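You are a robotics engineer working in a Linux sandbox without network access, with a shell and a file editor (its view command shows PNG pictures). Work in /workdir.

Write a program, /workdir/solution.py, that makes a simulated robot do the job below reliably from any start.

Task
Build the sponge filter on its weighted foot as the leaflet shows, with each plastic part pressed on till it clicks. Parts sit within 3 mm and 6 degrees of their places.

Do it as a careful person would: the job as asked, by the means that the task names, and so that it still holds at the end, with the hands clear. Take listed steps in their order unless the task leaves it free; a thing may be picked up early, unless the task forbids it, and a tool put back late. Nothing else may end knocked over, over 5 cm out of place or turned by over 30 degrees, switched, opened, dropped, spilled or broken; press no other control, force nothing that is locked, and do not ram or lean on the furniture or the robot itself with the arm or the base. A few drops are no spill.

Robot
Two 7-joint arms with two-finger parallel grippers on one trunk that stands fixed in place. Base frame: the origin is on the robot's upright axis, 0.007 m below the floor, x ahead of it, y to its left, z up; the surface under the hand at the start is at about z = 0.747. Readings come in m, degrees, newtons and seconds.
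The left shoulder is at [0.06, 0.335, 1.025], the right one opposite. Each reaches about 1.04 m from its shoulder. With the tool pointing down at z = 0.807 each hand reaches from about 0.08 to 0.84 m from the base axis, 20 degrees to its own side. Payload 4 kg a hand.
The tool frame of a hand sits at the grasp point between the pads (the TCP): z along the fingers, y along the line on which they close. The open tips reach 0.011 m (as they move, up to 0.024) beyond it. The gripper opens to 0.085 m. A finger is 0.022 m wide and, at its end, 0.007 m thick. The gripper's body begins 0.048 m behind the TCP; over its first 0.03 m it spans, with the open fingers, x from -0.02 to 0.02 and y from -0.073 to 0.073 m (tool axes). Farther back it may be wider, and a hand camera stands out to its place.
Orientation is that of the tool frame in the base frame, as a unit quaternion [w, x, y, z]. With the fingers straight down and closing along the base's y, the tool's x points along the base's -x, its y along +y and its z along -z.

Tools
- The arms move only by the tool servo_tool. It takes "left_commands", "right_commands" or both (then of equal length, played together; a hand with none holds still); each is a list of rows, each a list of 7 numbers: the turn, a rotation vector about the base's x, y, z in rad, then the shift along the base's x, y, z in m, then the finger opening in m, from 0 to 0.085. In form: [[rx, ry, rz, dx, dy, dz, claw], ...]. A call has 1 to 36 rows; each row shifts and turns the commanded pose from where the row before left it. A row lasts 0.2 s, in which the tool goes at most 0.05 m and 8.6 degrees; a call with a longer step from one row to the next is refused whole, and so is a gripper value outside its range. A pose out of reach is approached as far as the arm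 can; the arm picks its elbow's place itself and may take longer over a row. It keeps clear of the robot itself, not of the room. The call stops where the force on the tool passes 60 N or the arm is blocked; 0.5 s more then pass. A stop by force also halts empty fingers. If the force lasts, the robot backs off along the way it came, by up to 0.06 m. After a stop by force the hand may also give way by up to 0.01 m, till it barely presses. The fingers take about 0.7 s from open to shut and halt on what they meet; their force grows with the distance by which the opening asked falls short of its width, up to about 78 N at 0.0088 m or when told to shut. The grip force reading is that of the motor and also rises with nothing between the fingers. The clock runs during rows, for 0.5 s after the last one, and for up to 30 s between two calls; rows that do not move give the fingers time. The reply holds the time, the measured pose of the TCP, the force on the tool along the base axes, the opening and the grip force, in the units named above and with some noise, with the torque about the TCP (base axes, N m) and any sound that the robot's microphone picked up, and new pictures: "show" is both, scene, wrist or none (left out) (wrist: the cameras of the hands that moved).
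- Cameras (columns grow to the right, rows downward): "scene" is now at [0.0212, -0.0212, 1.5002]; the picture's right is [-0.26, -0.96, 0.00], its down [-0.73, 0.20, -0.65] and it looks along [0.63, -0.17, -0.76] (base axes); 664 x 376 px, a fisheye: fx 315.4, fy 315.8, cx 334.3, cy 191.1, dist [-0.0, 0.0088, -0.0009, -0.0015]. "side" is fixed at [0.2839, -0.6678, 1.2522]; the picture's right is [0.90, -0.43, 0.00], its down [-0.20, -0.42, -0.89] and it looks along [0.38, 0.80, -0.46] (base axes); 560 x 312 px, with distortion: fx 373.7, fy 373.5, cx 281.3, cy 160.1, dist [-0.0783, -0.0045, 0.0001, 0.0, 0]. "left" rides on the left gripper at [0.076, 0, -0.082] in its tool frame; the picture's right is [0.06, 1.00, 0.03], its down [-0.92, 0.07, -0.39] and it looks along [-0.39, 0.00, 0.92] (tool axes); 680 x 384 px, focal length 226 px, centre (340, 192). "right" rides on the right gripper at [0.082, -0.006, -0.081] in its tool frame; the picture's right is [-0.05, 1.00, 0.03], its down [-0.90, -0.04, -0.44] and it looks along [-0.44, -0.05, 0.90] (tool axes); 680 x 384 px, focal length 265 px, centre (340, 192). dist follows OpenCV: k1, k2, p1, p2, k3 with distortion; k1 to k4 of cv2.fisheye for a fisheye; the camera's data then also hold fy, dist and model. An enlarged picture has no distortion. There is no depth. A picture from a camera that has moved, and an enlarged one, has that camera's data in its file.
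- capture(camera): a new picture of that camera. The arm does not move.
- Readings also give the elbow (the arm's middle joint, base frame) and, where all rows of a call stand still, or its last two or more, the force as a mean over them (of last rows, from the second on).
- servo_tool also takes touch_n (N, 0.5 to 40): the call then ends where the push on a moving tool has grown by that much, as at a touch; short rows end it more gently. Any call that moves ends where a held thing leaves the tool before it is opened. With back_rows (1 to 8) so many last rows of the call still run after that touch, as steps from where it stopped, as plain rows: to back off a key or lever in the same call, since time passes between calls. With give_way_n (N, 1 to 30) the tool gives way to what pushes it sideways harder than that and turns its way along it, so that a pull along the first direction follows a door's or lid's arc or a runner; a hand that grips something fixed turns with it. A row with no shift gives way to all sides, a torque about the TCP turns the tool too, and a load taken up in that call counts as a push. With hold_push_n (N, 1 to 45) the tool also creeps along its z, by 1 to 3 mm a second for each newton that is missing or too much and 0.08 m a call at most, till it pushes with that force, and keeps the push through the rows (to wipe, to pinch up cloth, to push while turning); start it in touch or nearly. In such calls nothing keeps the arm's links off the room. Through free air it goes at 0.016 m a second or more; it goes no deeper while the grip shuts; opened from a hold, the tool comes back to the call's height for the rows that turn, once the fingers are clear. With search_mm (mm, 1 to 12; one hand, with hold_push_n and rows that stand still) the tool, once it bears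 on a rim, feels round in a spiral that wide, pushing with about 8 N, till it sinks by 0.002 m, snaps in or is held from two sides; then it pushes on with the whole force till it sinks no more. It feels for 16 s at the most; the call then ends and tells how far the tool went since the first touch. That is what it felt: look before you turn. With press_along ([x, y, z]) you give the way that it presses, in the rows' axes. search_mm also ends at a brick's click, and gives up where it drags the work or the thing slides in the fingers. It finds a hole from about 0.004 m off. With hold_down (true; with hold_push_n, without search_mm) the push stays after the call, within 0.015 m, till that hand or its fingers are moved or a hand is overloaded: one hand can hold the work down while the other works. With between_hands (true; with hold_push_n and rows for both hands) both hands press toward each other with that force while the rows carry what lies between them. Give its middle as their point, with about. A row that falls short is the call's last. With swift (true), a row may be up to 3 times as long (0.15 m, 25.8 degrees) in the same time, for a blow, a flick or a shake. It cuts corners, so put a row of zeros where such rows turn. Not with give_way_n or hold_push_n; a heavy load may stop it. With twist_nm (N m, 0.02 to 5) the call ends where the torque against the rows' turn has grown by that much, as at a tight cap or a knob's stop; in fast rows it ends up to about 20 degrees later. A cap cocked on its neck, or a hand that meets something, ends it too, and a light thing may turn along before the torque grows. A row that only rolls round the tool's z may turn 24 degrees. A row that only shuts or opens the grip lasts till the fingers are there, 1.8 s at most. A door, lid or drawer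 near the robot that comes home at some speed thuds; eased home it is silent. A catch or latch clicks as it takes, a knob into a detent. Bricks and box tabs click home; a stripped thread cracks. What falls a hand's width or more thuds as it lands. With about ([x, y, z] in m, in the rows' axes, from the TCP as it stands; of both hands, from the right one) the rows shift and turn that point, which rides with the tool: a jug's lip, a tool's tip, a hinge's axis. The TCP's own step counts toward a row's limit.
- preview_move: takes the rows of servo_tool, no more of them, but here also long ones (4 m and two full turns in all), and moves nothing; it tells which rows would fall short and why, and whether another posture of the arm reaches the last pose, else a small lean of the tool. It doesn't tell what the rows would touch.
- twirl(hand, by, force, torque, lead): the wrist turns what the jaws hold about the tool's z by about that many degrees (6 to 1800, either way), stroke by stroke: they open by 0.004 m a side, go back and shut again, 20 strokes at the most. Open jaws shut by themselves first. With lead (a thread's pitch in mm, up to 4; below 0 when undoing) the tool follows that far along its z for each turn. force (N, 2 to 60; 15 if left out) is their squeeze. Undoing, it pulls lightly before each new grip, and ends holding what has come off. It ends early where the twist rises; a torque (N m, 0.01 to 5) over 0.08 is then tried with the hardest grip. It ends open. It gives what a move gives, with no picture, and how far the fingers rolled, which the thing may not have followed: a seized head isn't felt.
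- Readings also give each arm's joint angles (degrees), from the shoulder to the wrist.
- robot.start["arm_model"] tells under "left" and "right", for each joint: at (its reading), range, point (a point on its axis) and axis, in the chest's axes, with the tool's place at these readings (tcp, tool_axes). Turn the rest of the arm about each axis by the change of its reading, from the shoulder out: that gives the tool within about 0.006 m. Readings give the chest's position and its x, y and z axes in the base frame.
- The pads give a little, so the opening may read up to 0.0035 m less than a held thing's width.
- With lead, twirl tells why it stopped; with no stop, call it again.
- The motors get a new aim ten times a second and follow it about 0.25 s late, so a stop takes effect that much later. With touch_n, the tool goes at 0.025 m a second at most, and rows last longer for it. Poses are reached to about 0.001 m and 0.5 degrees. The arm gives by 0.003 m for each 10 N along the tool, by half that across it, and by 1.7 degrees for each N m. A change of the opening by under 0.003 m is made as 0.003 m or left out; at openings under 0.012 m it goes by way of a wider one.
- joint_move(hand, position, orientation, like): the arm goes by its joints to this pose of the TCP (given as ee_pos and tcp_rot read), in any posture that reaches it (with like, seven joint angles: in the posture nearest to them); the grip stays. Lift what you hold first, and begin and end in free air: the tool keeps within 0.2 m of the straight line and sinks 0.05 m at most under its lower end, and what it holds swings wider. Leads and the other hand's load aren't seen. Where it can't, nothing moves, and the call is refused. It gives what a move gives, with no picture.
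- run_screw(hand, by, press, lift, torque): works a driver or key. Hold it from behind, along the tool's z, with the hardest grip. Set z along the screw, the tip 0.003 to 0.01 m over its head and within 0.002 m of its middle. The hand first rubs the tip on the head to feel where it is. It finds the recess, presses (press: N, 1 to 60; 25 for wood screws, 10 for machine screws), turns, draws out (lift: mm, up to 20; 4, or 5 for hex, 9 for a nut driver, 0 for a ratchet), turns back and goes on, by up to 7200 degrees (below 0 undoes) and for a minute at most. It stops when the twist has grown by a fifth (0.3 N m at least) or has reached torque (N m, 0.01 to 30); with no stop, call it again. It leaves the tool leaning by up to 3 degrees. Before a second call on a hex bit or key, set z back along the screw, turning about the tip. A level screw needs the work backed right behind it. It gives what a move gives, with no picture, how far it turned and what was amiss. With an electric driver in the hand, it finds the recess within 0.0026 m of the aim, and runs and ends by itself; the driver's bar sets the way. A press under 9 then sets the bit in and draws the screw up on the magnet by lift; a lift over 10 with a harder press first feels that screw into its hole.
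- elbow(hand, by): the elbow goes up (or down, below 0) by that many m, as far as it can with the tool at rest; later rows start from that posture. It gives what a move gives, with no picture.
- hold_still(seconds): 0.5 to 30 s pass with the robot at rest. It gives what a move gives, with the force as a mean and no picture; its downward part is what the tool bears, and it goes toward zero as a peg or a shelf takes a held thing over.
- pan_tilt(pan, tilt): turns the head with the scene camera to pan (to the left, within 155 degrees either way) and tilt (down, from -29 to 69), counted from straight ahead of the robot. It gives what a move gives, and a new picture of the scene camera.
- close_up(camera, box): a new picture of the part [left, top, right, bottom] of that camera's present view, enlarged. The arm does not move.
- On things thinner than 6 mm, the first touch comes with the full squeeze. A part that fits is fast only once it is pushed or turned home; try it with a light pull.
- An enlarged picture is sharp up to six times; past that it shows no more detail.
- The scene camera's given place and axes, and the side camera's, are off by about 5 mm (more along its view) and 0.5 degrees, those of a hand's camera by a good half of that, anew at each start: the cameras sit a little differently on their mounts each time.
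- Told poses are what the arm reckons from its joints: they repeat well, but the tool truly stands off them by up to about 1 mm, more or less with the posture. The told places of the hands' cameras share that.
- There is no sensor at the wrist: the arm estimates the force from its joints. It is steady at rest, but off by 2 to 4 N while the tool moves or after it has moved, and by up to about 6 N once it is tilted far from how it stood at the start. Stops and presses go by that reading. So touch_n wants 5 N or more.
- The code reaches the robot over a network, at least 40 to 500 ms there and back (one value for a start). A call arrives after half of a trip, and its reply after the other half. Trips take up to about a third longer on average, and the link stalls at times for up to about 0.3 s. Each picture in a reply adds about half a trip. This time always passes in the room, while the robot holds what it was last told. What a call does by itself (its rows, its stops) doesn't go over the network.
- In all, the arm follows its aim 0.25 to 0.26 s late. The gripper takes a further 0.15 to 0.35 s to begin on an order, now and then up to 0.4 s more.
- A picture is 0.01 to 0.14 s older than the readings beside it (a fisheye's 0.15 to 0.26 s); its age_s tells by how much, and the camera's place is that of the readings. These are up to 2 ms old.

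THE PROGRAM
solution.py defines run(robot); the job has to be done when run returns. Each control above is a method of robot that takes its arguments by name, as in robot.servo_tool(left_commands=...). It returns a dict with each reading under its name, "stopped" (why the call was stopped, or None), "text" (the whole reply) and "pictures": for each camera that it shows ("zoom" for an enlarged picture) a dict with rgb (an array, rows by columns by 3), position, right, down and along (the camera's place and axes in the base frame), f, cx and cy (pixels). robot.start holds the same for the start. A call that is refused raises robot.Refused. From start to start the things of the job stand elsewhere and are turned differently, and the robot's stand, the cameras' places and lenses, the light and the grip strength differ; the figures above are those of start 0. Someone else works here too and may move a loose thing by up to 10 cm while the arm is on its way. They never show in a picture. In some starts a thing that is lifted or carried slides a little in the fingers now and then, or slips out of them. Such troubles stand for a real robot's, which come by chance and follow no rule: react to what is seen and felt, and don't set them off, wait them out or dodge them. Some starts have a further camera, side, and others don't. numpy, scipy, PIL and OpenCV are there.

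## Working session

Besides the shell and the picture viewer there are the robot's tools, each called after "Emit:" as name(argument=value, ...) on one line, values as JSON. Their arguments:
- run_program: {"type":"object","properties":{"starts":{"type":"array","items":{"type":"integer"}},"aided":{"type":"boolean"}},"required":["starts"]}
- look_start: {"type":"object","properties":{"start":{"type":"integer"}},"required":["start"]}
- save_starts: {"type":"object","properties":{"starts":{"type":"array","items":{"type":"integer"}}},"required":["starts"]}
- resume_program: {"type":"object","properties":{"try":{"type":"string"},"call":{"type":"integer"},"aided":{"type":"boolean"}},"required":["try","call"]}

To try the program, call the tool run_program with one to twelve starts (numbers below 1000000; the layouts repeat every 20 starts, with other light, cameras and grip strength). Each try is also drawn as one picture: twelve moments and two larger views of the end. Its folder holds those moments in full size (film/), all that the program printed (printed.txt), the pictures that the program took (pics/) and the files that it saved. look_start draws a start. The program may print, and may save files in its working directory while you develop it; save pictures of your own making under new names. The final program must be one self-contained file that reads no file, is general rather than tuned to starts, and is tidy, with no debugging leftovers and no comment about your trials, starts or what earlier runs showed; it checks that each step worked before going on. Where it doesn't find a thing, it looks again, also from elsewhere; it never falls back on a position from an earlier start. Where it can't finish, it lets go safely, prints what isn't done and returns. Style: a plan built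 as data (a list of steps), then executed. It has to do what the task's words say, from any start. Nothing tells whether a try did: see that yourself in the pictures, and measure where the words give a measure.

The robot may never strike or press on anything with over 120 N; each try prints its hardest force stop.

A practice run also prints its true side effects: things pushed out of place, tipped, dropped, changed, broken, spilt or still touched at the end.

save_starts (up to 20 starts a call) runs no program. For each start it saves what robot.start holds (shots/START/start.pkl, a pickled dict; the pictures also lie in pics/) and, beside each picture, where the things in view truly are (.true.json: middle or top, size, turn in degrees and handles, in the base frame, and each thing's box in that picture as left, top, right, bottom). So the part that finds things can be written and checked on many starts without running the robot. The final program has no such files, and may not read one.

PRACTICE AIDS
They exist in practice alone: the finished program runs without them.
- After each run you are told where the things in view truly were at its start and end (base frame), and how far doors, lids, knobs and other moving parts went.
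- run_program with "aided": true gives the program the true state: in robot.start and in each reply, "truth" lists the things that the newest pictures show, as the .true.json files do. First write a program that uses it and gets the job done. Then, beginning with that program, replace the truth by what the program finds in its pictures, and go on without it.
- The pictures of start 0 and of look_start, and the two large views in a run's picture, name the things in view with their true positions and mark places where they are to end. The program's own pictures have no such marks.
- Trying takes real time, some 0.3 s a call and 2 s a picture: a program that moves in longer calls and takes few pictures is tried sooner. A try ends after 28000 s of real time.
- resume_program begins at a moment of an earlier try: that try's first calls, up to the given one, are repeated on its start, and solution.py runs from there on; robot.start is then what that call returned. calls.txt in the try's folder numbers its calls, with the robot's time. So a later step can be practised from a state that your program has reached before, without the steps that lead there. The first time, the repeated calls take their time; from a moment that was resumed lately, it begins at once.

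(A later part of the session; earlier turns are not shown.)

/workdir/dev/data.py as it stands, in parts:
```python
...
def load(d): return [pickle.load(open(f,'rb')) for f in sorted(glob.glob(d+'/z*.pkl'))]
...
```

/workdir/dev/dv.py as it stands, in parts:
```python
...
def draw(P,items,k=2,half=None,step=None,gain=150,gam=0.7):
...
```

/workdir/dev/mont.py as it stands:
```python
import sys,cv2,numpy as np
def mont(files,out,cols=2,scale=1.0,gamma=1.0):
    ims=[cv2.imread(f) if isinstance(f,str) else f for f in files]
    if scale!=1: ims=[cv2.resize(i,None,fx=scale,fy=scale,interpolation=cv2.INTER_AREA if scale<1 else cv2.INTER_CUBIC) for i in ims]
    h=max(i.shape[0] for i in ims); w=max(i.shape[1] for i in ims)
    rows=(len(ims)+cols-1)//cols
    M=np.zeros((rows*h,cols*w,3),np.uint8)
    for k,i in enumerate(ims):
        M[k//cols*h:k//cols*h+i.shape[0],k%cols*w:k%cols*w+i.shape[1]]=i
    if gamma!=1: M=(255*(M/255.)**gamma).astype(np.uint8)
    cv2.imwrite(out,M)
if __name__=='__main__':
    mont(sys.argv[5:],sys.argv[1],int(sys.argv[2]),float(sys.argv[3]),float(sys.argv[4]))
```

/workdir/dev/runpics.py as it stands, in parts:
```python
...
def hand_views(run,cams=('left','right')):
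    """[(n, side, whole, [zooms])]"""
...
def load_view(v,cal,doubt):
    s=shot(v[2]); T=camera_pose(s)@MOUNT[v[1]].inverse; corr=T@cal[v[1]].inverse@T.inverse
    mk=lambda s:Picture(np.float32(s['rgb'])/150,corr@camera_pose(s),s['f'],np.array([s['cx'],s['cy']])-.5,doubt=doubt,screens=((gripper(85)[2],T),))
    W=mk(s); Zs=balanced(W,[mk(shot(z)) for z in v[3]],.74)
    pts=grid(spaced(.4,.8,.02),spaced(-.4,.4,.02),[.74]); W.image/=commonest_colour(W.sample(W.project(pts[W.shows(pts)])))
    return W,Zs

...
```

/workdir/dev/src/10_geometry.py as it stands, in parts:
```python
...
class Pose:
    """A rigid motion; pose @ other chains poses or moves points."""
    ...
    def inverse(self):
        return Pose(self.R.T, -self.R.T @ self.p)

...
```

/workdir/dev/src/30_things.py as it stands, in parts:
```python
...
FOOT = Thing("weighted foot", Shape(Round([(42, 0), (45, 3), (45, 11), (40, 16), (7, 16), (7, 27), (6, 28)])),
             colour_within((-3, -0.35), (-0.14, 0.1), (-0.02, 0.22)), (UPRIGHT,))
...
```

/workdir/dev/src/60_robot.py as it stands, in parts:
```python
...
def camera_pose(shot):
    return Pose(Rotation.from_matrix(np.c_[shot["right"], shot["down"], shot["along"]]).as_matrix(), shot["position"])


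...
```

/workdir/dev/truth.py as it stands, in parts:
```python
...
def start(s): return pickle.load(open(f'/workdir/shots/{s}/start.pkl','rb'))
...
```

View /workdir/runs/034_start39/d003_map.jpg

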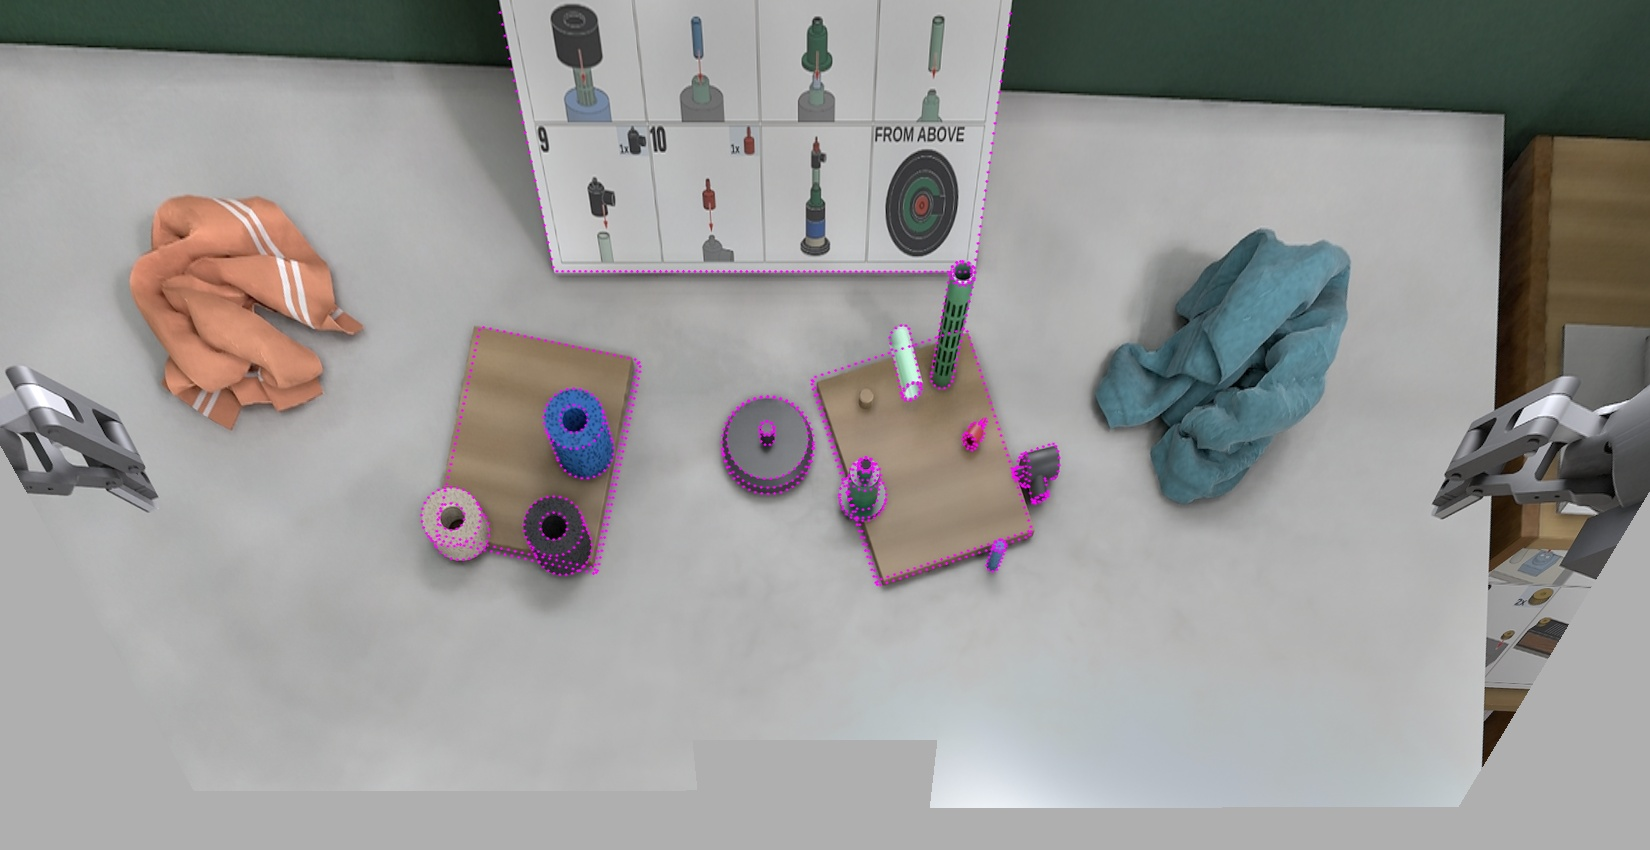

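```bash
cd /workdir && for s in 22 32 34; do dev/L 034_start$s ' jm | pr | follow True| map | pegs | measured |calib|again 0.[5-9]' | grep -E -B6 -A1 "SETBACK|####" | cut -c1-165; done
```

```text
#### 034_start22
 59.9 ===== slotted core
 80.9 GRASP slotted core right cost 0.5 w 22/36 in tool [-51.7 -0. 33.9] pick tilt 65 roll 0 place tilt 65 hd 45 1.0s 6
 107.9 check gap 21.6 of 21.6 asked 16.6 F 21
 125.9 SETBACK the filter is not where it was
 135.3 SETBACK the filter is not where it was
 148.1 SETBACK the filter is not where it was
 157.5 SETBACK the filter is not where it was
 161.8 SETBACK the right arm fell short: None
 163.1 ! servo_tool stopped in row 3 (right hand): the force on the tool changed heard None
--
 301.8 INSPECT 0.71 sup [87. 74.] d [-0.4 -0.3 0.2] [-0.3 0.4 -0.1] rel [-0. -0.1 16.2] TRUE[0. 0. 16.] 0  views 54/34 104/54 d018
 301.8 ===== ceramic ring
 340.5 GRASP ceramic ring left cost 2.3 w 57/71 in tool [-17.2 -0. 17.1] pick tilt 55 roll -0 place tilt 55 hd -40 1.7s 22
 357.6 check gap 55.6 of 57.0 asked 52.0 F 18
 359.3 ! joint_move stopped (left hand): the held thing left the tool; the comma heard None
 359.3 check gap 52.5 of 57.0 asked 52.0 F 0
 359.3 SETBACK the ceramic ring is not in the fingers
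 376.1 INSPECT NONE 0.21 sup [28.] d [-0.3 -0.3 -0.2] [-1. 1.1 0.] rel [-3.2 -2.6 105.7] TRUE[-19. 233. 9.] 180  views 49/24 89/24 d025
 412.8 GRASP ceramic ring left cost 2.4 w 57/71 in tool [-17.2 -0. 17.1] pick tilt 55 roll -0 place tilt 55 hd -45 0.7s 29
 430.6 check gap 55.6 of 57.0 asked 52.0 F 18
 432.6 ! joint_move stopped (left hand): the held thing left the tool; the comma heard None
 432.6 check gap 52.5 of 57.0 asked 52.0 F 0
 432.6 SETBACK the ceramic ring is not in the fingers
 448.9 INSPECT NONE 0.17 sup [23.] d [-0.6 0.5 -26.5] [0.3 -1.2 0.] rel [2.2 0.9 67.8] TRUE[73. 177. 5.] 169  views 49/25 89/44 d032
 487.9 GRASP ceramic ring left cost 3.1 w 57/71 in tool [-14.8 -0. 19.9] pick tilt 36 roll -6 place tilt 45 hd -50 0.4s 36
 507.2 check gap 55.9 of 57.0 asked 52.0 F 18
 507.2 SETBACK joint_move was refused: it found no way there; nothing moved
 509.6 SETBACK joint_move was refused: it found no way there; nothing moved
 526.9 held 0.69 sup [81. 85.] d [0.5 1.2 -0.8] [1. 1. 0.] rel [2.6 1.3 151.2] TRUE[2. 1. 151.] 180  views -50/89 64/24 24/24 d039
--
 767.8 held 0.61 sup [79. 60.] d [2. 0.9 -1.3] [-1.9 -0.6 0.] rel [4.5 0.8 151.5] TRUE[4. 0. 151.] 0  views -41/83 70/24 29/24 d057
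 779.0 held 0.63 sup [77. 65.] d [0.5 0.2 -0.3] [-0.1 0.7 0.] rel [-0.4 0.1 119.3] TRUE[0. -1. 119.] 1  views -33/80 29/24 80/24 d058
 785.5 ! servo_tool stopped in row 1 (left hand): the held thing left the tool; heard None
 786.6 pressed 9.0 of 9.0
 796.1 pressed 38.7 of 38.2
 808.1 INSPECT NONE 0.24 sup [21.] d [0.2 0.6 -0.6] [-0. 0.5 -0.] rel [0.1 -0.3 71.5] TRUE[114. 26. 0.] 0  views 69/25 29/25 d059
 808.1 SETBACK the fine sponge is not on the filter
 819.9 INSPECT NONE 0.19 sup [18.] d [0.1 -0.6 -0.1] [-0.9 -0. -0.2] rel [0. 0.8 67.5] TRUE[114. 26. 0.] 0  views 49/25 89/44 d060
--
1029.9 pressed 9.0 of 9.0
1039.4 pressed 13.1 of 12.5
1052.7 INSPECT 0.83 sup [67. 90.] d [0.1 0.2 0.4] [0. -0.1 0.1] rel [0.4 -0.5 98.] TRUE[0. -1. 98.] 0  views -68/30 -28/21 d079
1052.7 ===== sponge cap
1092.2 GRASP sponge cap right cost 0.7 w 30/44 in tool [-21.8 -0. 19.4] pick tilt 65 roll -0 place tilt 65 hd 45 2.2s 83
1114.0 check gap 26.8 of 30.0 asked 26.0 F 2
1127.2 SETBACK joint_move was refused: it found no way there; nothing moved
1127.2 SETBACK joint_move was refused: it found no way there; nothing moved
1127.2 SETBACK joint_move was refused: it found no way there; nothing moved
1134.6 held 0.54 sup [70. 55.] d [1.3 0. -0.4] [0.7 0.1 0.] rel [2.8 0.7 164.5] TRUE[2. 1. 164.] 0  views 49/75 -68/33 -28/24 d086
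1145.5 held 0.56 sup [67. 61.] d [0.7 1.4 0.2] [1. -1.6 0.] rel [-1.3 0.9 130.7] TRUE[-1. 1. 131.] 1  views 44/71 -28/24 -68/33 d087
1154.1 held 0.71 sup [66. 63.] d [0.6 0. 0.6] [-0.3 -0.3 0.] rel [-0.4 -0.1 131.8] TRUE[0. 0. 132.] 1  views 46/71 -68/33 -28/23 d088
1162.6 pressed 8.9 of 9.0
1177.5 ! servo_tool stopped in row 4 (right hand): the arm was blocked; the comm heard snap
1178.7 pressed 25.8 of 24.6
1187.2 SETBACK joint_move was refused: it found no way there; nothing moved
1187.2 SETBACK joint_move was refused: it found no way there; nothing moved
1187.2 SETBACK joint_move was refused: it found no way there; nothing moved
1194.6 INSPECT 0.72 sup [0. 75.] d [-0.6 1.1 0.6] [0. -0.2 0.6] rel [-0.3 0.3 101.5] TRUE[0. 0. 101.] 0  views -68/33 -28/24 d089
#### 034_start32
 63.4 ===== slotted core
--
 409.1 held 0.53 sup [87. 54.] d [-0.1 -0.1 0.1] [-0.1 0.2 0.] rel [-0.3 0.7 120.9] TRUE[0. 0. 121.] 1  views -41/73 21/36 72/26 d028
 417.5 ! servo_tool stopped in row 1 (left hand): the held thing left the tool; heard None
 418.1 ! servo_tool stopped in row 1 (left hand): the held thing left the tool; heard None
 418.1 pressed 9.6 of 9.0
 430.6 pressed 74.1 of 73.9
 445.5 INSPECT NONE 0.22 sup [20.] d [0.1 0.2 0.4] [0.4 -0.7 0.] rel [-0.1 0.2 35.9] TRUE[47. -57. 7.] 166  views 62/26 22/16 d029
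 445.5 SETBACK the coarse sponge is not on the filter
 464.0 INSPECT NONE 0.24 sup [21.] d [-1.1 -1.3 -0.1] [-1.5 0.8 0.] rel [0.2 0.4 35.6] TRUE[47. -57. 7.] 166  views 47/26 7/16 d030
--
1115.2 ! servo_tool None heard snap
1116.4 pressed 5.7 of 8.3
1128.0 INSPECT 0.74 sup [76. 80.] d [-0.2 0.2 -0.2] [0.1 0. -0.2] rel [-0. 0. 133.] TRUE[0. 0. 134.] 0  views -63/30 -23/20 d074
1128.0 ===== outlet spout
1171.5 GRASP outlet spout right cost 4.5 w 27/41 in tool [2.9 -0. 15.7] pick tilt 15 roll 5 place tilt 75 hd 45 0.3s 78
1193.0 check gap 25.9 of 27.0 asked 22.0 F 26
1209.6 SETBACK joint_move was refused: it found no way there; nothing moved
1217.4 held 0.73 sup [82. 78.] d [0.4 -0.2 -0.5] [-0.4 -0.3 -0.1] rel [-0.6 -1. 224.5] TRUE[-207. -227. -8.] 90  views 49/61 -68/31 -28/20 d081
--
1244.5 ! servo_tool None heard snap
1245.7 pressed 3.3 of 6.5
1255.9 INSPECT 0.76 sup [78. 80.] d [-0.2 0.4 -0.] [0.1 0.1 -5.1] rel [-0.2 0.2 179.6] TRUE[6. -3. 180.] 0  views -68/30 -29/20 d083
1255.9 ===== air inlet
1296.4 GRASP air inlet right cost 7.7 w 16/30 in tool [-18.7 0. 16.7] pick tilt 10 roll 0 place tilt 100 hd 50 0.2s 87
1316.6 check gap 15.7 of 16.0 asked 11.0 F 30
1321.6 SETBACK joint_move was refused: it found no way there; nothing moved
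1324.2 SETBACK joint_move was refused: it found no way there; nothing moved
1343.1 held 0.74 sup [82. 82.] d [0.5 -0.4 -0.8] [-0.4 -0.2 -0.] rel [-0.1 0.1 251.7] TRUE[0. 0. 252.] 0  views 52/45 -63/30 -23/20 d090
#### 034_start34
 62.2 ===== slotted core
--
 492.4 held 0.46 sup [83. 47.] d [-0.6 0.7 -0.5] [-0.1 0.2 0.] rel [0. -0.5 120.4] TRUE[0. -1. 120.] 0  views -52/70 113/39 63/29 d037
 498.8 ! servo_tool stopped in row 1 (left hand): the held thing left the tool; heard None
 500.0 pressed 9.7 of 9.0
 510.6 pressed 38.6 of 38.1
 512.0 ! servo_tool None heard thud
 520.0 INSPECT NONE 0.18 sup [14.] d [-0.4 0.5 -0.7] [0. 0.9 0.] rel [-0.2 -0. 64.3] TRUE[36. -64. 6.] 167  views 63/29 113/39 d038
 520.0 SETBACK the fine sponge is not on the filter
 534.0 INSPECT NONE 0.16 sup [14.] d [0.2 1.2 -1.] [0.3 -0.3 0.] rel [-0.8 -0.6 64.1] TRUE[36. -64. 6.] 167  views 58/29 108/39 d039
--
 638.4 held 0.48 sup [78. 51.] d [0.4 -0.8 -1.] [0.1 0.1 -0.] rel [0.5 -0.4 119.9] TRUE[2. -1. 119.] 178  views -125/81 -104/50 -63/30 d049
 644.9 ! servo_tool stopped in row 1 (right hand): the held thing left the tool; heard None
 647.6 pressed 9.5 of 9.0
 658.1 pressed 37.1 of 37.3
 666.5 INSPECT 0.31 sup [62. 32.] d [-0.1 -0.7 -0.3] [-0.6 0.3 -0.4] rel [-0.2 2.4 108.7] TRUE[0. 4. 108.] 159  views -63/30 -103/50 d050
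 666.5 PUSH fine sponge
 675.6 SETBACK joint_move was refused: it found no way there; nothing moved
 677.7 SETBACK joint_move was refused: it found no way there; nothing moved
 677.7 SETBACK joint_move was refused: it found no way there; nothing moved
 677.7 SETBACK joint_move was refused: it found no way there; nothing moved
 677.7 SETBACK the left arm does not go that way
 691.7 INSPECT 0.35 sup [76. 34.] d [-1.2 -4. -4.1] [0.5 1.1 -1.2] rel [1. -1.7 100.4] TRUE[0. 4. 108.] 159  views -63/30 -95/60 d051
 691.7 PUSH fine sponge
 699.7 SETBACK joint_move was refused: it found no way there; nothing moved
 699.7 SETBACK joint_move was refused: it found no way there; nothing moved
 699.7 SETBACK joint_move was refused: it found no way there; nothing moved
 700.9 SETBACK joint_move was refused: it found no way there; nothing moved
 700.9 SETBACK the left arm does not go that way
 705.1 SETBACK joint_move was refused: it found no way there; nothing moved
 705.1 SETBACK joint_move was refused: it found no way there; nothing moved
 705.1 SETBACK joint_move was refused: it found no way there; nothing moved
 705.1 SETBACK joint_move was refused: it found no way there; nothing moved
 705.1 SETBACK the left arm does not go that way
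 705.1 SETBACK joint_move was refused: it found no way there; nothing moved
 705.1 SETBACK joint_move was refused: it found no way there; nothing moved
 705.1 SETBACK joint_move was refused: it found no way there; nothing moved
 705.1 SETBACK joint_move was refused: it found no way there; nothing moved
 705.1 SETBACK the left arm does not go that way
 718.2 INSPECT 0.31 sup [74. 32.] d [-1.2 -4.2 -4.2] [0.4 0.3 0.] rel [0.9 -1.8 100.3] TRUE[0. 4. 108.] 159  views -63/30 -94/60 d052
 718.2 PUSH fine sponge
 726.5 SETBACK joint_move was refused: it found no way there; nothing moved
 727.8 SETBACK joint_move was refused: it found no way there; nothing moved
 728.8 SETBACK joint_move was refused: it found no way there; nothing moved
 729.8 SETBACK joint_move was refused: it found no way there; nothing moved
 729.8 SETBACK the left arm does not go that way
 743.4 INSPECT 0.31 sup [76. 33.] d [-0.7 -4.1 -4.5] [0.4 1.2 -1.] rel [1. -1.7 100.3] TRUE[0. 4. 108.] 159  views -63/30 -95/60 d053
--
1011.9 ! servo_tool None heard snap
1013.1 pressed 22.1 of 25.3
1022.2 INSPECT 0.69 sup [0. 71.] d [0.1 -0.2 0.6] [-0.1 0.2 0.1] rel [0.2 -0.2 101.6] TRUE[0. 0. 101.] 0  views 68/32 97/61 d072
1022.2 ===== lift tube
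1061.5 GRASP lift tube right cost 2.0 w 20/34 in tool [-24. -0. 16.9] pick tilt 0 roll 0 place tilt 90 hd 60 0.5s 76
1086.3 check gap 20.1 of 20.0 asked 15.0 F 45
1086.3 SETBACK joint_move was refused: it found no way there; nothing moved
1113.1 held 0.64 sup [69. 70.] d [-0.2 -0.2 -1.] [-0.3 0.2 -0.] rel [0.1 -0.4 176.] TRUE[0. -1. 176.] 180  views 61/54 -68/30 -30/60 d079
--
1625.2 ! servo_tool None heard snap
1626.4 pressed 4.2 of 7.7
1635.3 INSPECT 0.62 sup [79. 64.] d [0.1 0.3 -0.1] [0.2 -0.2 -0.2] rel [0. 0.1 179.5] TRUE[3. 6. 179.] 0  views -73/30 -112/20 d109
1635.3 ===== air inlet
1670.2 GRASP air inlet right cost 5.2 w 16/30 in tool [-13. -0. 18.] pick tilt 0 roll 0 place tilt 90 hd 60 0.3s 113
1692.3 check gap 15.6 of 16.0 asked 11.0 F 45
1692.3 SETBACK joint_move was refused: it found no way there; nothing moved
1719.5 held 0.67 sup [74. 72.] d [-0.1 0.5 -0.1] [1.1 -0.7 0.] rel [0.8 0.4 252.1] TRUE[0. 1. 252.] 2  views 62/51 -68/30 -30/60 d116
```

```bash
cd /workdir && for d in runs/028* runs/034*; do echo -n "$(basename $d): "; awk '/=====/{p=($0~/coarse|fine/); if(p) printf "| "} p&&/GRASP/{printf "[%s %s %s] ", $12,$13,$14} p&&/check gap/{printf "g%s/F%s ",$4,$10} p&&/left the tool/{printf "LEFT "} p&&/pressed/{printf "p%s ",$3} p&&/INSPECT NONE/{printf "NONE "}' <(sed -E 's/ +/ /g; s/\[ /[/g' $d/log.txt) | sed 's/\[\[/[/g'; echo; done | cut -c1-230; awk '$1>765 && $1<797' runs/034_start22/log.txt | sed -E 's/ +/ /g' | cut -c1-150 | grep -v jm | head -30
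```

```text
028_start20: 
028_start21: | [-28. -0. 15.6]] g55.2/F0 g55.2/F0 NONE [-20.5 -0. 19.4]] g55.2/F0 p9.9 p74.2 | [-17.2 -0. 17.1]] g55.2/F1 p10.1 p37.8 
028_start23: | [-26.3 -0. 14.4]] LEFT g55.2/F1 p9.6 p73.6 | [-17.2 -0. 17.1]] LEFT g55.2/F1 p9.5 p37.4 
028_start24: | [-26.3 -0. 17.4]] g55.4/F0 p9.7 p75.0 | [-17.7 -0. 19.8]] LEFT g55.8/F1 p9.3 p38.6 
028_start26: | [-26.3 -0. 17.4]] LEFT g55.4/F0 p9.1 p74.6 | [-19. -0. 11.]] g55.4/F0 p9.5 p37.7 
028_start27: | [-26.3 -0. 17.4]] g55.5/F0 p9.3 p73.9 | [-17.2 -0. 17.1]] LEFT g55.5/F0 p9.7 p38.3 
028_start28: | [-26.3 -0. 14.4]] g55.6/F1 p9.9 p74.1 | [-17.2 -0. 16.1]] g55.2/F0 g55.2/F0 g55.2/F0 NONE [-19. -0. 11.]] g55.2/F1 p9.6 p38.1 
028_start30: 
028_start31: | [-24.5 -0. 16.5]] g53.5/F1 p8.9 LEFT p74.2 | [-19. -0. 17.]] g55.2/F0 g55.2/F0 NONE [-12.5 -0. 23.8]] LEFT g55.2/F1 p9.9 p38.1 
028_start33: | [-26.3 -0. 17.4]] g55.7/F0 p9.3 p74.0 | [-19. -0. 14.]] g54.0/F1 LEFT p9.1 p38.6 
034_start22: | [-26.3 -0. 17.4]] g53.3/F0 p9.1 LEFT p74.6 | [-18.8 -0. 18.3]] g53.3/F1 LEFT p9.0 p38.7 NONE NONE [-16.5 -0. 30.7]] g53.3/F1 LEFT p9.2 p37.4 
034_start25: | [-26.3 -0. 17.4]] g52.4/F0 LEFT p9.9 p74.6 | [-19. -0. 17.]] g52.4/F1 p10.0 LEFT p38.0 
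034_start29: | [-24.5 -0. 16.5]] LEFT g54.0/F1 p8.8 p75.2 | [-17.2 -0. 17.1]] g54.3/F1 p9.5 p37.9 
034_start32: | [-26.3 -0. 17.4]] g52.5/F1 LEFT LEFT p9.6 p74.1 NONE NONE [-23.8 -0. 21.7]] g54.2/F1 p9.0 p74.1 | [-19. -0. 14.]] g52.8/F1 p9.4 p38.7 
034_start34: | [-26.1 -0. 15.1]] g52.8/F1 p9.1 p74.8 | [-19. -0. 14.]] g52.5/F1 LEFT p9.7 p38.6 NONE NONE [-12.5 -0. 23.8]] g52.8/F2 LEFT p9.5 p37.1 p37.2 
034_start35: | [-26.3 -0. 14.4]] g52.8/F1 p9.0 LEFT p75.2 | [-17.2 -0. 16.1]] g52.5/F1 LEFT p9.6 p39.3 
034_start36: 
034_start37: | [-26.3 -0. 17.4]] g52.0/F0 LEFT p9.5 LEFT p73.4 | [-17.2 -0. 16.1]] LEFT g54.0/F1 p9.9 p37.6 
034_start38: | [-24.5 -0. 16.5]] g52.4/F1 p9.1 LEFT p75.5 | [-19. -0. 14.]] g52.8/F1 LEFT p8.9 p38.2 
034_start39: 
034_start40: | [-24.5 -0. 16.5]] g52.5/F1 p9.4 LEFT p73.5 | [-17.2 -0. 17.1]] g52.0/F1 LEFT p10.3 LEFT p26.8 
034_start50: | [-23.8 -0. 21.7]] g54.5/F1 p8.9 p74.6 | [-19. -0. 14.]] g54.5/F1 p9.1 p39.7 
 767.8 follow True [682. 107.8 736.6] 0.1s 
 767.8 held 0.61 sup [79. 60.] d [ 2. 0.9 -1.3] [-1.9 -0.6 0. ] rel [ 4.5 0.8 151.5] TRUE[ 4. 0. 151.] 0 foot[0.68, 0.106, 0.748] 0 views -41/83 70/24
 779.0 follow True [682. 107.8 736.6] 0.1s 
 779.0 held 0.63 sup [77. 65.] d [ 0.5 0.2 -0.3] [-0.1 0.7 0. ] rel [ -0.4 0.1 119.3] TRUE[ 0. -1. 119.] 1 foot[0.68, 0.106, 0.748] 0 views -33/80 29/
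 783.3 pr [ 0.4 0.1 -2.5] [0. 0. 0.] [-1.2 -0.4 0. ] 0.0533 0.3
 784.0 pr [ 0.4 0.1 -4.6] [ 0.1 0.1 -0.1] [-0.8 -0.2 0.1] 0.0536 0.8
 784.9 pr [-0.2 0.9 -7. ] [ 0.1 -0.1 -0. ] [-0.8 0. -0.1] 0.0533 0.7
 785.5 ! servo_tool stopped in row 1 (left hand): the held thing left the tool; heard None
 785.5 pr [ 0. 0.5 -9. ] [ 0.1 -0.1 -0. ] [-1.1 0.3 0. ] 0.0536 0.9
 786.6 pr [-0.1 0.4 -9.1] [ 0.1 -0. -0.1] [-1.8 -0.6 -0.5] 0.0536 0.5
 786.6 pressed 9.0 of 9.0
 787.4 pr [ 0.2 0.3 -1.8] [0. 0. 0.] [-0.7 -0.7 -0.2] 0.0536 0.6
 788.2 pr [ 0.2 0.3 -4.4] [0. 0. 0.] [-1. -0.4 -0.8] 0.0533 0.8
 788.9 pr [ 0. -0.1 -7.7] [ 0. -0. 0.1] [-0.4 -0.1 0.1] 0.0536 1.6
 789.7 pr [ -0.5 0. -10.6] [ 0.1 -0. 0.1] [-1.1 0.1 0.7] 0.0536 1.0
 790.4 pr [ -0.1 0.2 -14.1] [0. 0. 0.] [-0.7 -1.1 0.8] 0.0536 2.0
 791.2 pr [ 0.2 -0.2 -19.6] [ 0. -0. 0.1] [-0.2 -0.2 0.6] 0.0533 0.6
 792.0 pr [ 0.1 0. -25. ] [ 0.1 -0.1 0.1] [-0.3 -0.6 1. ] 0.0536 1.2
 792.7 pr [ -0.4 -0.2 -30.9] [-0.1 0. 0.1] [-1.8 -0.1 -0.2] 0.0533 0.4
 793.5 pr [ -0.7 -0.5 -33.9] [0. 0. 0.] [-1.5 -0.4 0.5] 0.0533 0.1
 794.2 pr [ 0.7 -0.3 -36.7] [0. 0. 0.] [-1.7 -0.4 0. ] 0.0533 0.0
 795.0 pr [ -0.2 -0.5 -38.7] [0. 0. 0.] [-1.5 0.2 0.4] 0.0533 0.4
 796.1 pr [ -0.1 -0.4 -38.6] [0. 0. 0.] [-1.5 0.2 0.4] 0.0533 0.0
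 796.1 pressed 38.7 of 38.2
```

```bash
cd /workdir && python3 dev/mont.py v/a.png 1 0.8 0.7 runs/034_start22/d058_*.jpg runs/034_start32/d028_*.jpg runs/034_start34/d049_*.jpg; python3 dev/mont.py v/b.png 1 0.8 0.7 runs/034_start34/d050_*.jpg runs/034_start22/d059_*.jpg
```

```text
(no output)
```

View /workdir/v/a.png

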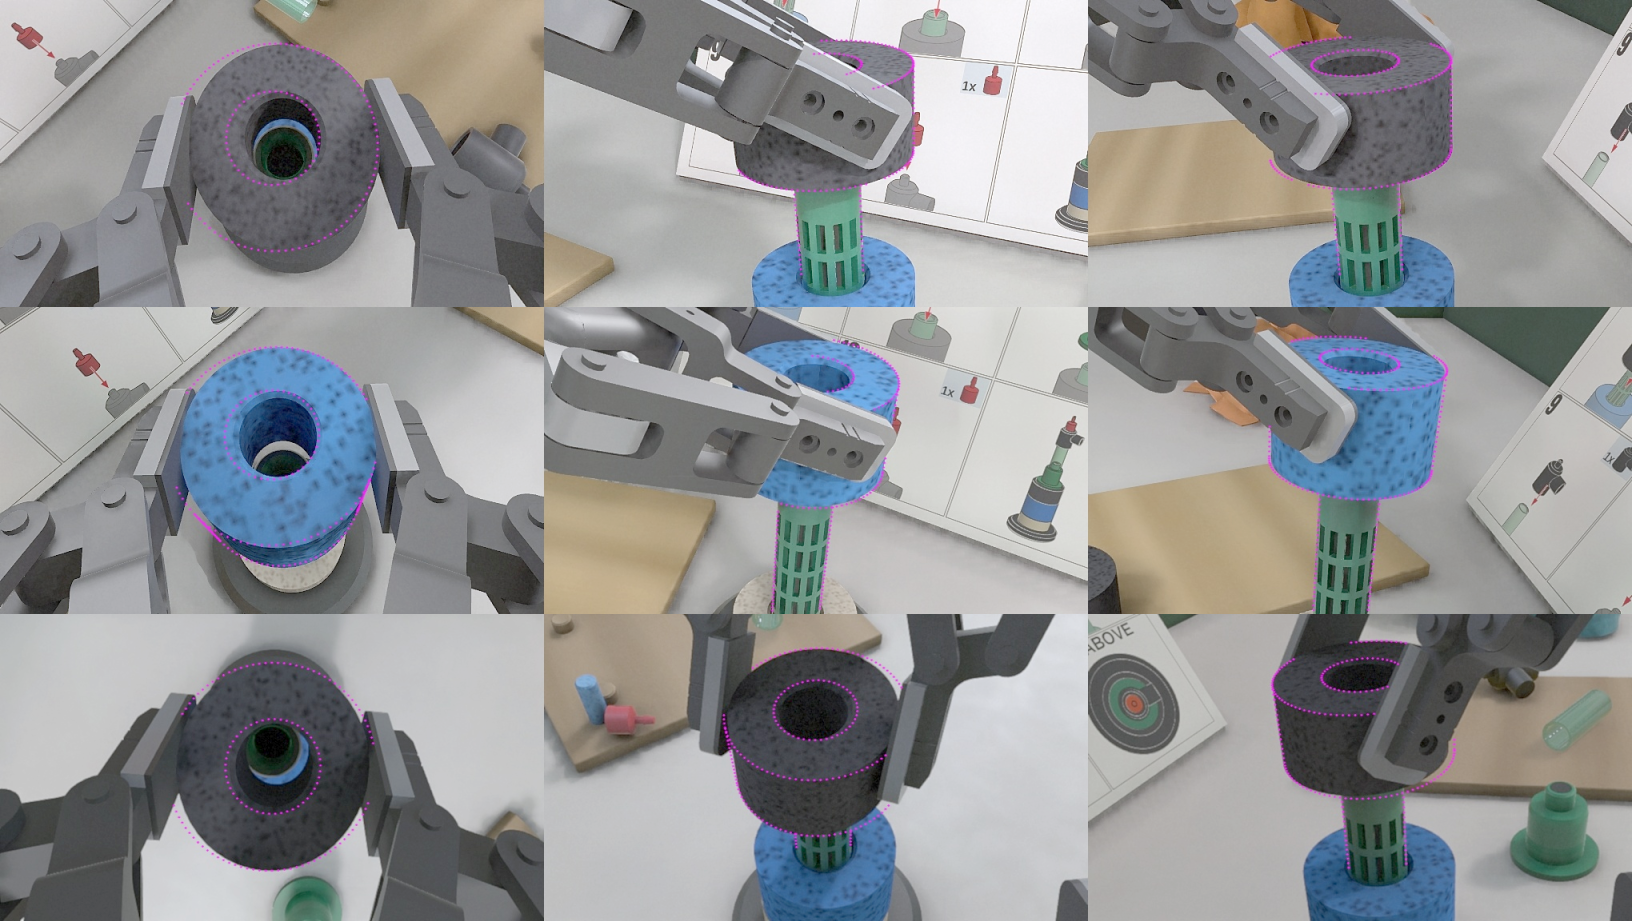

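View /workdir/v/b.png

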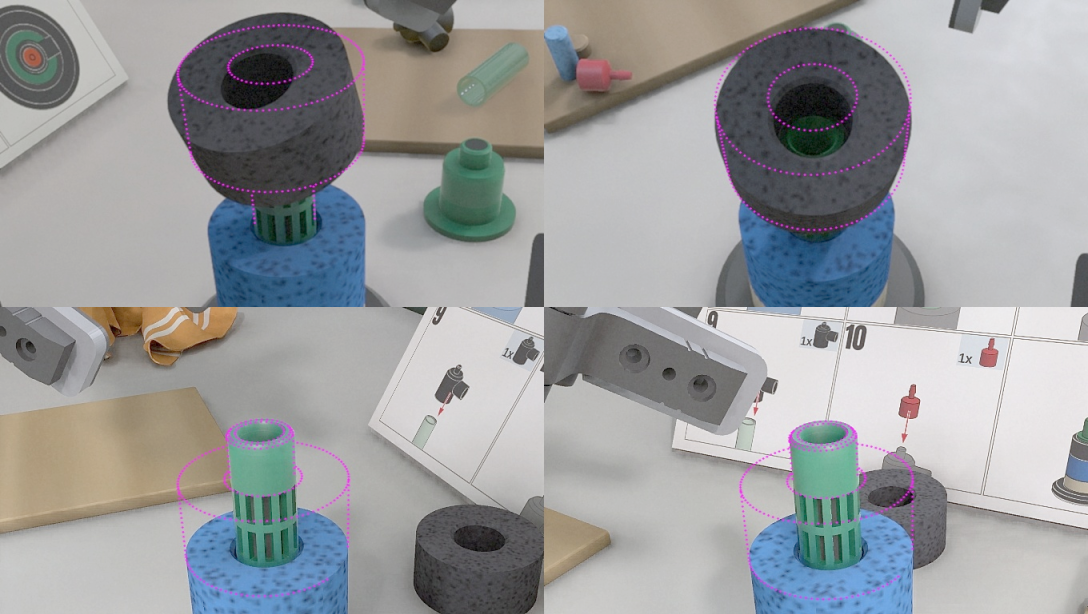

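```bash
cd /workdir && for s in 028_start21 028_start28 028_start31; do dev/L $s ' pr | follow True| map | pegs | measured |calib|again 0.[5-9]' | grep -E -B11 "INSPECT NONE" | grep -vE "jm|refused" | cut -c1-165 | head -12; echo; done; grep -h -B3 "not in the fingers" runs/02[4-8]*/log.txt runs/034*/log.txt | grep -E "check gap|SETBACK" | sed -E 's/ +/ /g' | paste - - | cut -c1-150
```

```text
 539.1 held NONE 0.13 sup [16.] d [-0.1 -0.5 0.] [-0.8 -0.6 -0.] rel [3.6 2. 144.2] TRUE[58. 69. 6.] 13  views -62/67 62/23 102/33 d032
 539.1 check gap 55.2 of 57.0 asked 54.7 F 0
 545.2 SETBACK the coarse sponge is not in the fingers
 567.9 INSPECT NONE 0.27 sup [37.] d [0.9 -5.2 -77.3] [0.7 0.1 -0.] rel [-2. -2.4 28.5] TRUE[58. 69. 6.] 13  views 62/23 33/54 d033
--
1007.0 held NONE 0.17 sup [23.] d [0.3 0.5 -0.1] [-0.2 -0.1 -0.] rel [-3.2 12.1 139.3] TRUE[-60. -214. 9.] 0  views -65/74 62/26 102/45 d067
1007.0 check gap 26.0 of 30.0 asked 26.0 F 0
1013.1 SETBACK the sponge cap is not in the fingers
1026.7 INSPECT NONE 0.23 sup [25.] d [0.2 1.3 -1.8] [-0.6 -0.1 0.] rel [-2.9 3.1 101.2] TRUE[-60. -214. 9.] 0  views 62/26 33/55 d068

 280.4 SETBACK the left hand finds no clear way
 285.4 SETBACK the left hand finds no clear way
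 290.7 SETBACK the left hand finds no clear way
 295.9 SETBACK the left hand finds no clear way
 323.6 INSPECT NONE 0.12 sup [16.] d [0.8 -1.1 -0.1] [-0.5 -0.1 0.] rel [-1.9 2. 21.2] TRUE[91. -199. 9.] 0  views -45/33 5/33 d012
--
 843.7 held NONE 0.18 sup [21.] d [-1. -1.1 -0.7] [-3. -2.5 -0.] rel [-3.6 7.7 162.1] TRUE[-125. 310. 9.] 0  views -38/75 70/30 29/20 d047
 843.7 check gap 55.2 of 57.0 asked 54.7 F 0
 851.8 SETBACK the fine sponge is not in the fingers
 867.4 INSPECT NONE 0.18 sup [22.] d [-3.8 -4.2 5.3] [1.1 0.6 -0.] rel [-2.6 -3.1 76.4] TRUE[-125. 310. 9.] 0  views 54/30 14/20 d048

 727.8 held NONE 0.14 sup [17.] d [-3. -2.6 -1.4] [-1.4 -1.1 0.1] rel [-7.3 1.8 163.1] TRUE[-39. 274. 8.] 17  views -44/71 74/28 33/18 d037
 727.8 check gap 55.2 of 57.0 asked 54.7 F 0
 738.1 SETBACK the fine sponge is not in the fingers
 754.5 INSPECT NONE 0.17 sup [23.] d [-0.1 -0.3 -0.] [-0.8 0.5 -0.] rel [-1.1 -1.2 72.1] TRUE[-39. 274. 8.] 17  views 53/28 13/18 d038

 539.1 check gap 55.2 of 57.0 asked 54.7 F 0	 545.2 SETBACK the coarse sponge is not in the fingers
1007.0 check gap 26.0 of 30.0 asked 26.0 F 0	1013.1 SETBACK the sponge cap is not in the fingers
 843.7 check gap 55.2 of 57.0 asked 54.7 F 0	 851.8 SETBACK the fine sponge is not in the fingers
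 727.8 check gap 55.2 of 57.0 asked 54.7 F 0	 738.1 SETBACK the fine sponge is not in the fingers
 359.3 check gap 52.5 of 57.0 asked 52.0 F 0	 359.3 SETBACK the ceramic ring is not in the fingers
 432.6 check gap 52.5 of 57.0 asked 52.0 F 0	 432.6 SETBACK the ceramic ring is not in the fingers
1238.5 check gap 36.5 of 41.6 asked 36.6 F 0	1238.5 SETBACK the outlet spout is not in the fingers
 122.4 check gap 16.4 of 21.6 asked 16.6 F 0	 122.4 SETBACK the slotted core is not in the fingers
```

```bash
cd /workdir && dev/L 034_start22 ' pr | map | pegs |calib' | awk '$1>50 && $1<215' | cut -c1-150; ls runs/034_start22 | head -14
```

```text
 51.6 jm left [616. 168. 832.] [-2. 48. 7. 112. 77. -53. -25.] 
 51.6 measured weighted foot 0.85 err[-1.9 2.5 2.6] tilt 0.2/0 1.2s d002
 56.5 jm left [626. 451. 993.] [-3. 18. 10. 116. 41. 0. -15.] 
 59.9 jm left [360. 440. 1050.] [-2. -13. 14. 120. 5. 52. -6.] 
 59.9 ===== slotted core
 59.9 follow True [680.2 108.5 736.6] 0.0s 
 69.4 jm right [658. -172. 1030.] [12. 19. -3. 110. -42. 1. 20.] 
 72.7 jm right [628. -36. 854.] [43. 49. -6. 101. -84. -50. 39.] 
 75.7 jm right [636. -159. 855.] [20. 38. -8. 109. -88. -22. 75.] 
 78.3 jm right [646. -143. 811.] [6. 43. -6. 105. -90. 10. 109.] 
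 80.9 jm right [668. -153. 854.] [-9. 49. -6. 102. -93. 42. 143.] 
 80.9 measured slotted core 0.72 err[-0.4 -0.6 0.1] tilt 0.1/0 1.3s d004
 80.9 measured board 0.72 err[-0.6 -1.1 -0.9] tilt 0.0/0 1.4s d005
 80.9 measured sponge cap 0.71 err[-0.1 -0.3 -0.1] tilt 0.4/0 1.4s 
 80.9 measured lift tube 0.67 err[1.8 0.1 -1.2] tilt 89.7/90 1.0s 
 80.9 measured air inlet 0.75 err[-0.2 -0.4 0.8] tilt 94.7/90 0.8s 
 80.9 GRASP slotted core right cost 0.5 w 22/36 in tool [-51.7 -0. 33.9] pick tilt 65 roll 0 place tilt 65 hd 45 1.0s 6
 93.0 jm right [690. -107. 1092.] [-8. 24. -23. 100. -80. 17. 101.] 
 96.1 jm right [714. -162. 927.] [2. 36. -18. 105. -44. -14. 58.] 
 99.1 jm right [720. -74. 886.] [13. 49. -14. 110. -10. -44. 15.] 
 99.1 again 0.70 [-0.2 0.5 -0.8] err[-0.6 -0.1 1.8] tilt 0.1/0 d007
 103.9 again 0.67 [-0.4 -0.2 -0.5] err[-1.1 -0.3 1.2] tilt 0.1/0 d008
 107.9 check gap 21.6 of 21.6 asked 16.6 F 21
 110.0 jm right [674. 102. 860.] [25. 54. -6. 100. 20. -39. -4.] 
 114.3 jm left [713. 500. 1026.] [-11. 26. 10. 107. 51. -15. -14.] 
 118.4 jm left [622. 246. 840.] [-20. 64. 6. 93. 96. -82. -23.] 
 118.4 follow True [680.2 108.5 736.6] 0.0s 
 120.5 jm left [602. 317. 864.] [-23. 56. 12. 105. 92. -80. -22.] 
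 125.9 jm left [536. 150. 947.] [21. 20. -0. 139. -2. -35. 1.] 
 125.9 follow True [664.4 115.4 736.6] 0.3s 
 125.9 SETBACK the filter is not where it was
 128.6 jm right [658. 109. 860.] [27. 54. -6. 102. 17. -40. -2.] 
 133.1 jm left [573. 195. 942.] [-6. 34. 9. 130. 67. -62. -22.] 
 135.3 jm left [606. 253. 840.] [-18. 64. 11. 96. 94. -86. -20.] 
 135.3 follow True [681.8 106.9 736.6] 0.5s 
 135.3 SETBACK the filter is not where it was
 138.0 jm right [676. 101. 860.] [25. 54. -6. 100. 20. -39. -4.] 
 139.1 jm left [623. 245. 840.] [-19. 64. 6. 93. 96. -82. -23.] 
 139.1 follow True [681.8 106.9 736.6] 0.0s 
 141.9 jm left [603. 315. 864.] [-23. 56. 12. 105. 92. -80. -22.] 
 148.1 jm left [538. 149. 947.] [21. 21. -0. 139. -2. -34. 1.] 
 148.1 follow True [665.2 116. 736.6] 0.3s 
 148.1 SETBACK the filter is not where it was
 150.7 jm right [659. 110. 860.] [27. 54. -6. 102. 17. -40. -2.] 
 155.3 jm left [574. 195. 942.] [-5. 34. 9. 129. 67. -62. -22.] 
 157.5 jm left [607. 254. 840.] [-18. 64. 11. 96. 94. -86. -21.] 
 157.5 follow True [680. 113.9 736.6] 0.0s 
 157.5 SETBACK the filter is not where it was
 161.8 jm right [719. -74. 835.] [22. 55. -0. 110. -4. -50. 1.] 
 161.8 SETBACK the right arm fell short: None
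 163.1 ! servo_tool stopped in row 3 (right hand): the force on the tool changed heard None
 170.4 jm left [578. 223. 840.] [-16. 60. 6. 123. 69. -81. 1.] 
 170.4 follow True [682. 107.8 736.6] 0.0s 
 171.7 jm left [580. 217. 840.] [-19. 60. 0. 123. 69. -76. 3.] 
 171.7 follow True [682. 107.8 736.6] 0.0s 
 174.2 jm left [574. 182. 884.] [-8. 54. -0. 137. 45. -83. 4.] 
 179.6 jm left [555. 101. 820.] [45. 65. -5. 130. -47. -88. -8.] 
 179.6 follow True [682. 107.8 736.6] 0.0s 
 179.6 INSPECT NONE 0.18 sup [25.] d [0.2 0.3 7.6] [0.4 0.9 -0.] rel [3.3 2.8 23.1] TRUE[29. -164. 9.] 0  views -48/40 3/41 d009
 184.5 jm left [606. 197. 915.] [21. 26. 4. 125. -21. -18. -6.] 
 188.8 jm left [360. 440. 1050.] [-2. -13. 14. 120. 5. 52. -6.] 
 194.6 jm right [360. -440. 1050.] [-2. -13. 14. 120. 5. 52. -6.] 
 196.3 follow True [682. 107.8 736.6] 0.0s 
 204.2 jm right [640. -140. 1027.] [21. 18. 4. 111. -39. 1. 16.] 
 207.6 jm right [610. -27. 854.] [45. 48. -6. 103. -83. -50. 37.] 
 210.7 jm right [619. -150. 855.] [22. 37. -8. 111. -89. -23. 75.] 
 213.2 jm right [629. -133. 811.] [7. 42. -7. 107. -91. 10. 110.] 
calls.txt
d001_map.jpg
d002_meas_weighted_foot.jpg
d003_map.jpg
d004_meas_slotted_core.jpg
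d005_meas_board.jpg
d006_scene.pkl
d007_again.jpg
d008_again.jpg
d009_at_slotted_core.jpg
d010_map.jpg
d011_meas_slotted_core.jpg
d012_meas_board.jpg
d013_scene.pkl
```

```bash
cd /workdir && grep calib runs/034_start22/log.txt; awk '$2>117 && $2<137' runs/034_start22/calls.txt; cat > dev/e5.py <<'E'
exec(open('/workdir/dev/runpics.py').read())
run='runs/034_start22'
V,cal=hand_views(run); S=pickle.load(open('shots/22/start.pkl','rb'))
for side in('left','right'):
    T=Pose(Rotation.from_quat(np.roll(S[side+'_tcp_rot'],-1)).as_matrix(),S[side+'_ee_pos']); MOUNT[side]=T.inverse@camera_pose(S['pictures'][side])
ims=[]
for v in V[8:12]:
    W,Zs=load_view(v,cal,.001); print(v[0],v[1],W.camera.p)
    ims.append(draw(W,[(FOOT.shape,Pose(p=(.6805,.1065,.7345)))],k=1.2))
cv2.imwrite('v/a.png',np.vstack([np.hstack(ims[:2]),np.hstack(ims[2:])]))
E
OMP_NUM_THREADS=1 python3 dev/e5.py
```

```text
   6.4  calib left [-0.3  0.4 -1. ] [-0.  -0.1 -0.3]
  15.6  calib right [ 0.8 -1.2  1.9] [-0.2  0.2 -0. ]
62 118.4 s joint_move
63 118.5 s capture
64 118.6 s close_up
65 118.8 s close_up
66 120.5 s joint_move
67 125.9 s joint_move
68 126.0 s capture
69 127.5 s servo_tool
70 128.6 s joint_move
71 133.1 s joint_move
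72 135.3 s joint_move
73 135.3 s capture
077 left [0.6 0.3 0.9]
083 left [0.5 0.2 1.1]
089 left [0.6 0.3 0.9]
093 left [0.6 0.3 0.9]
```

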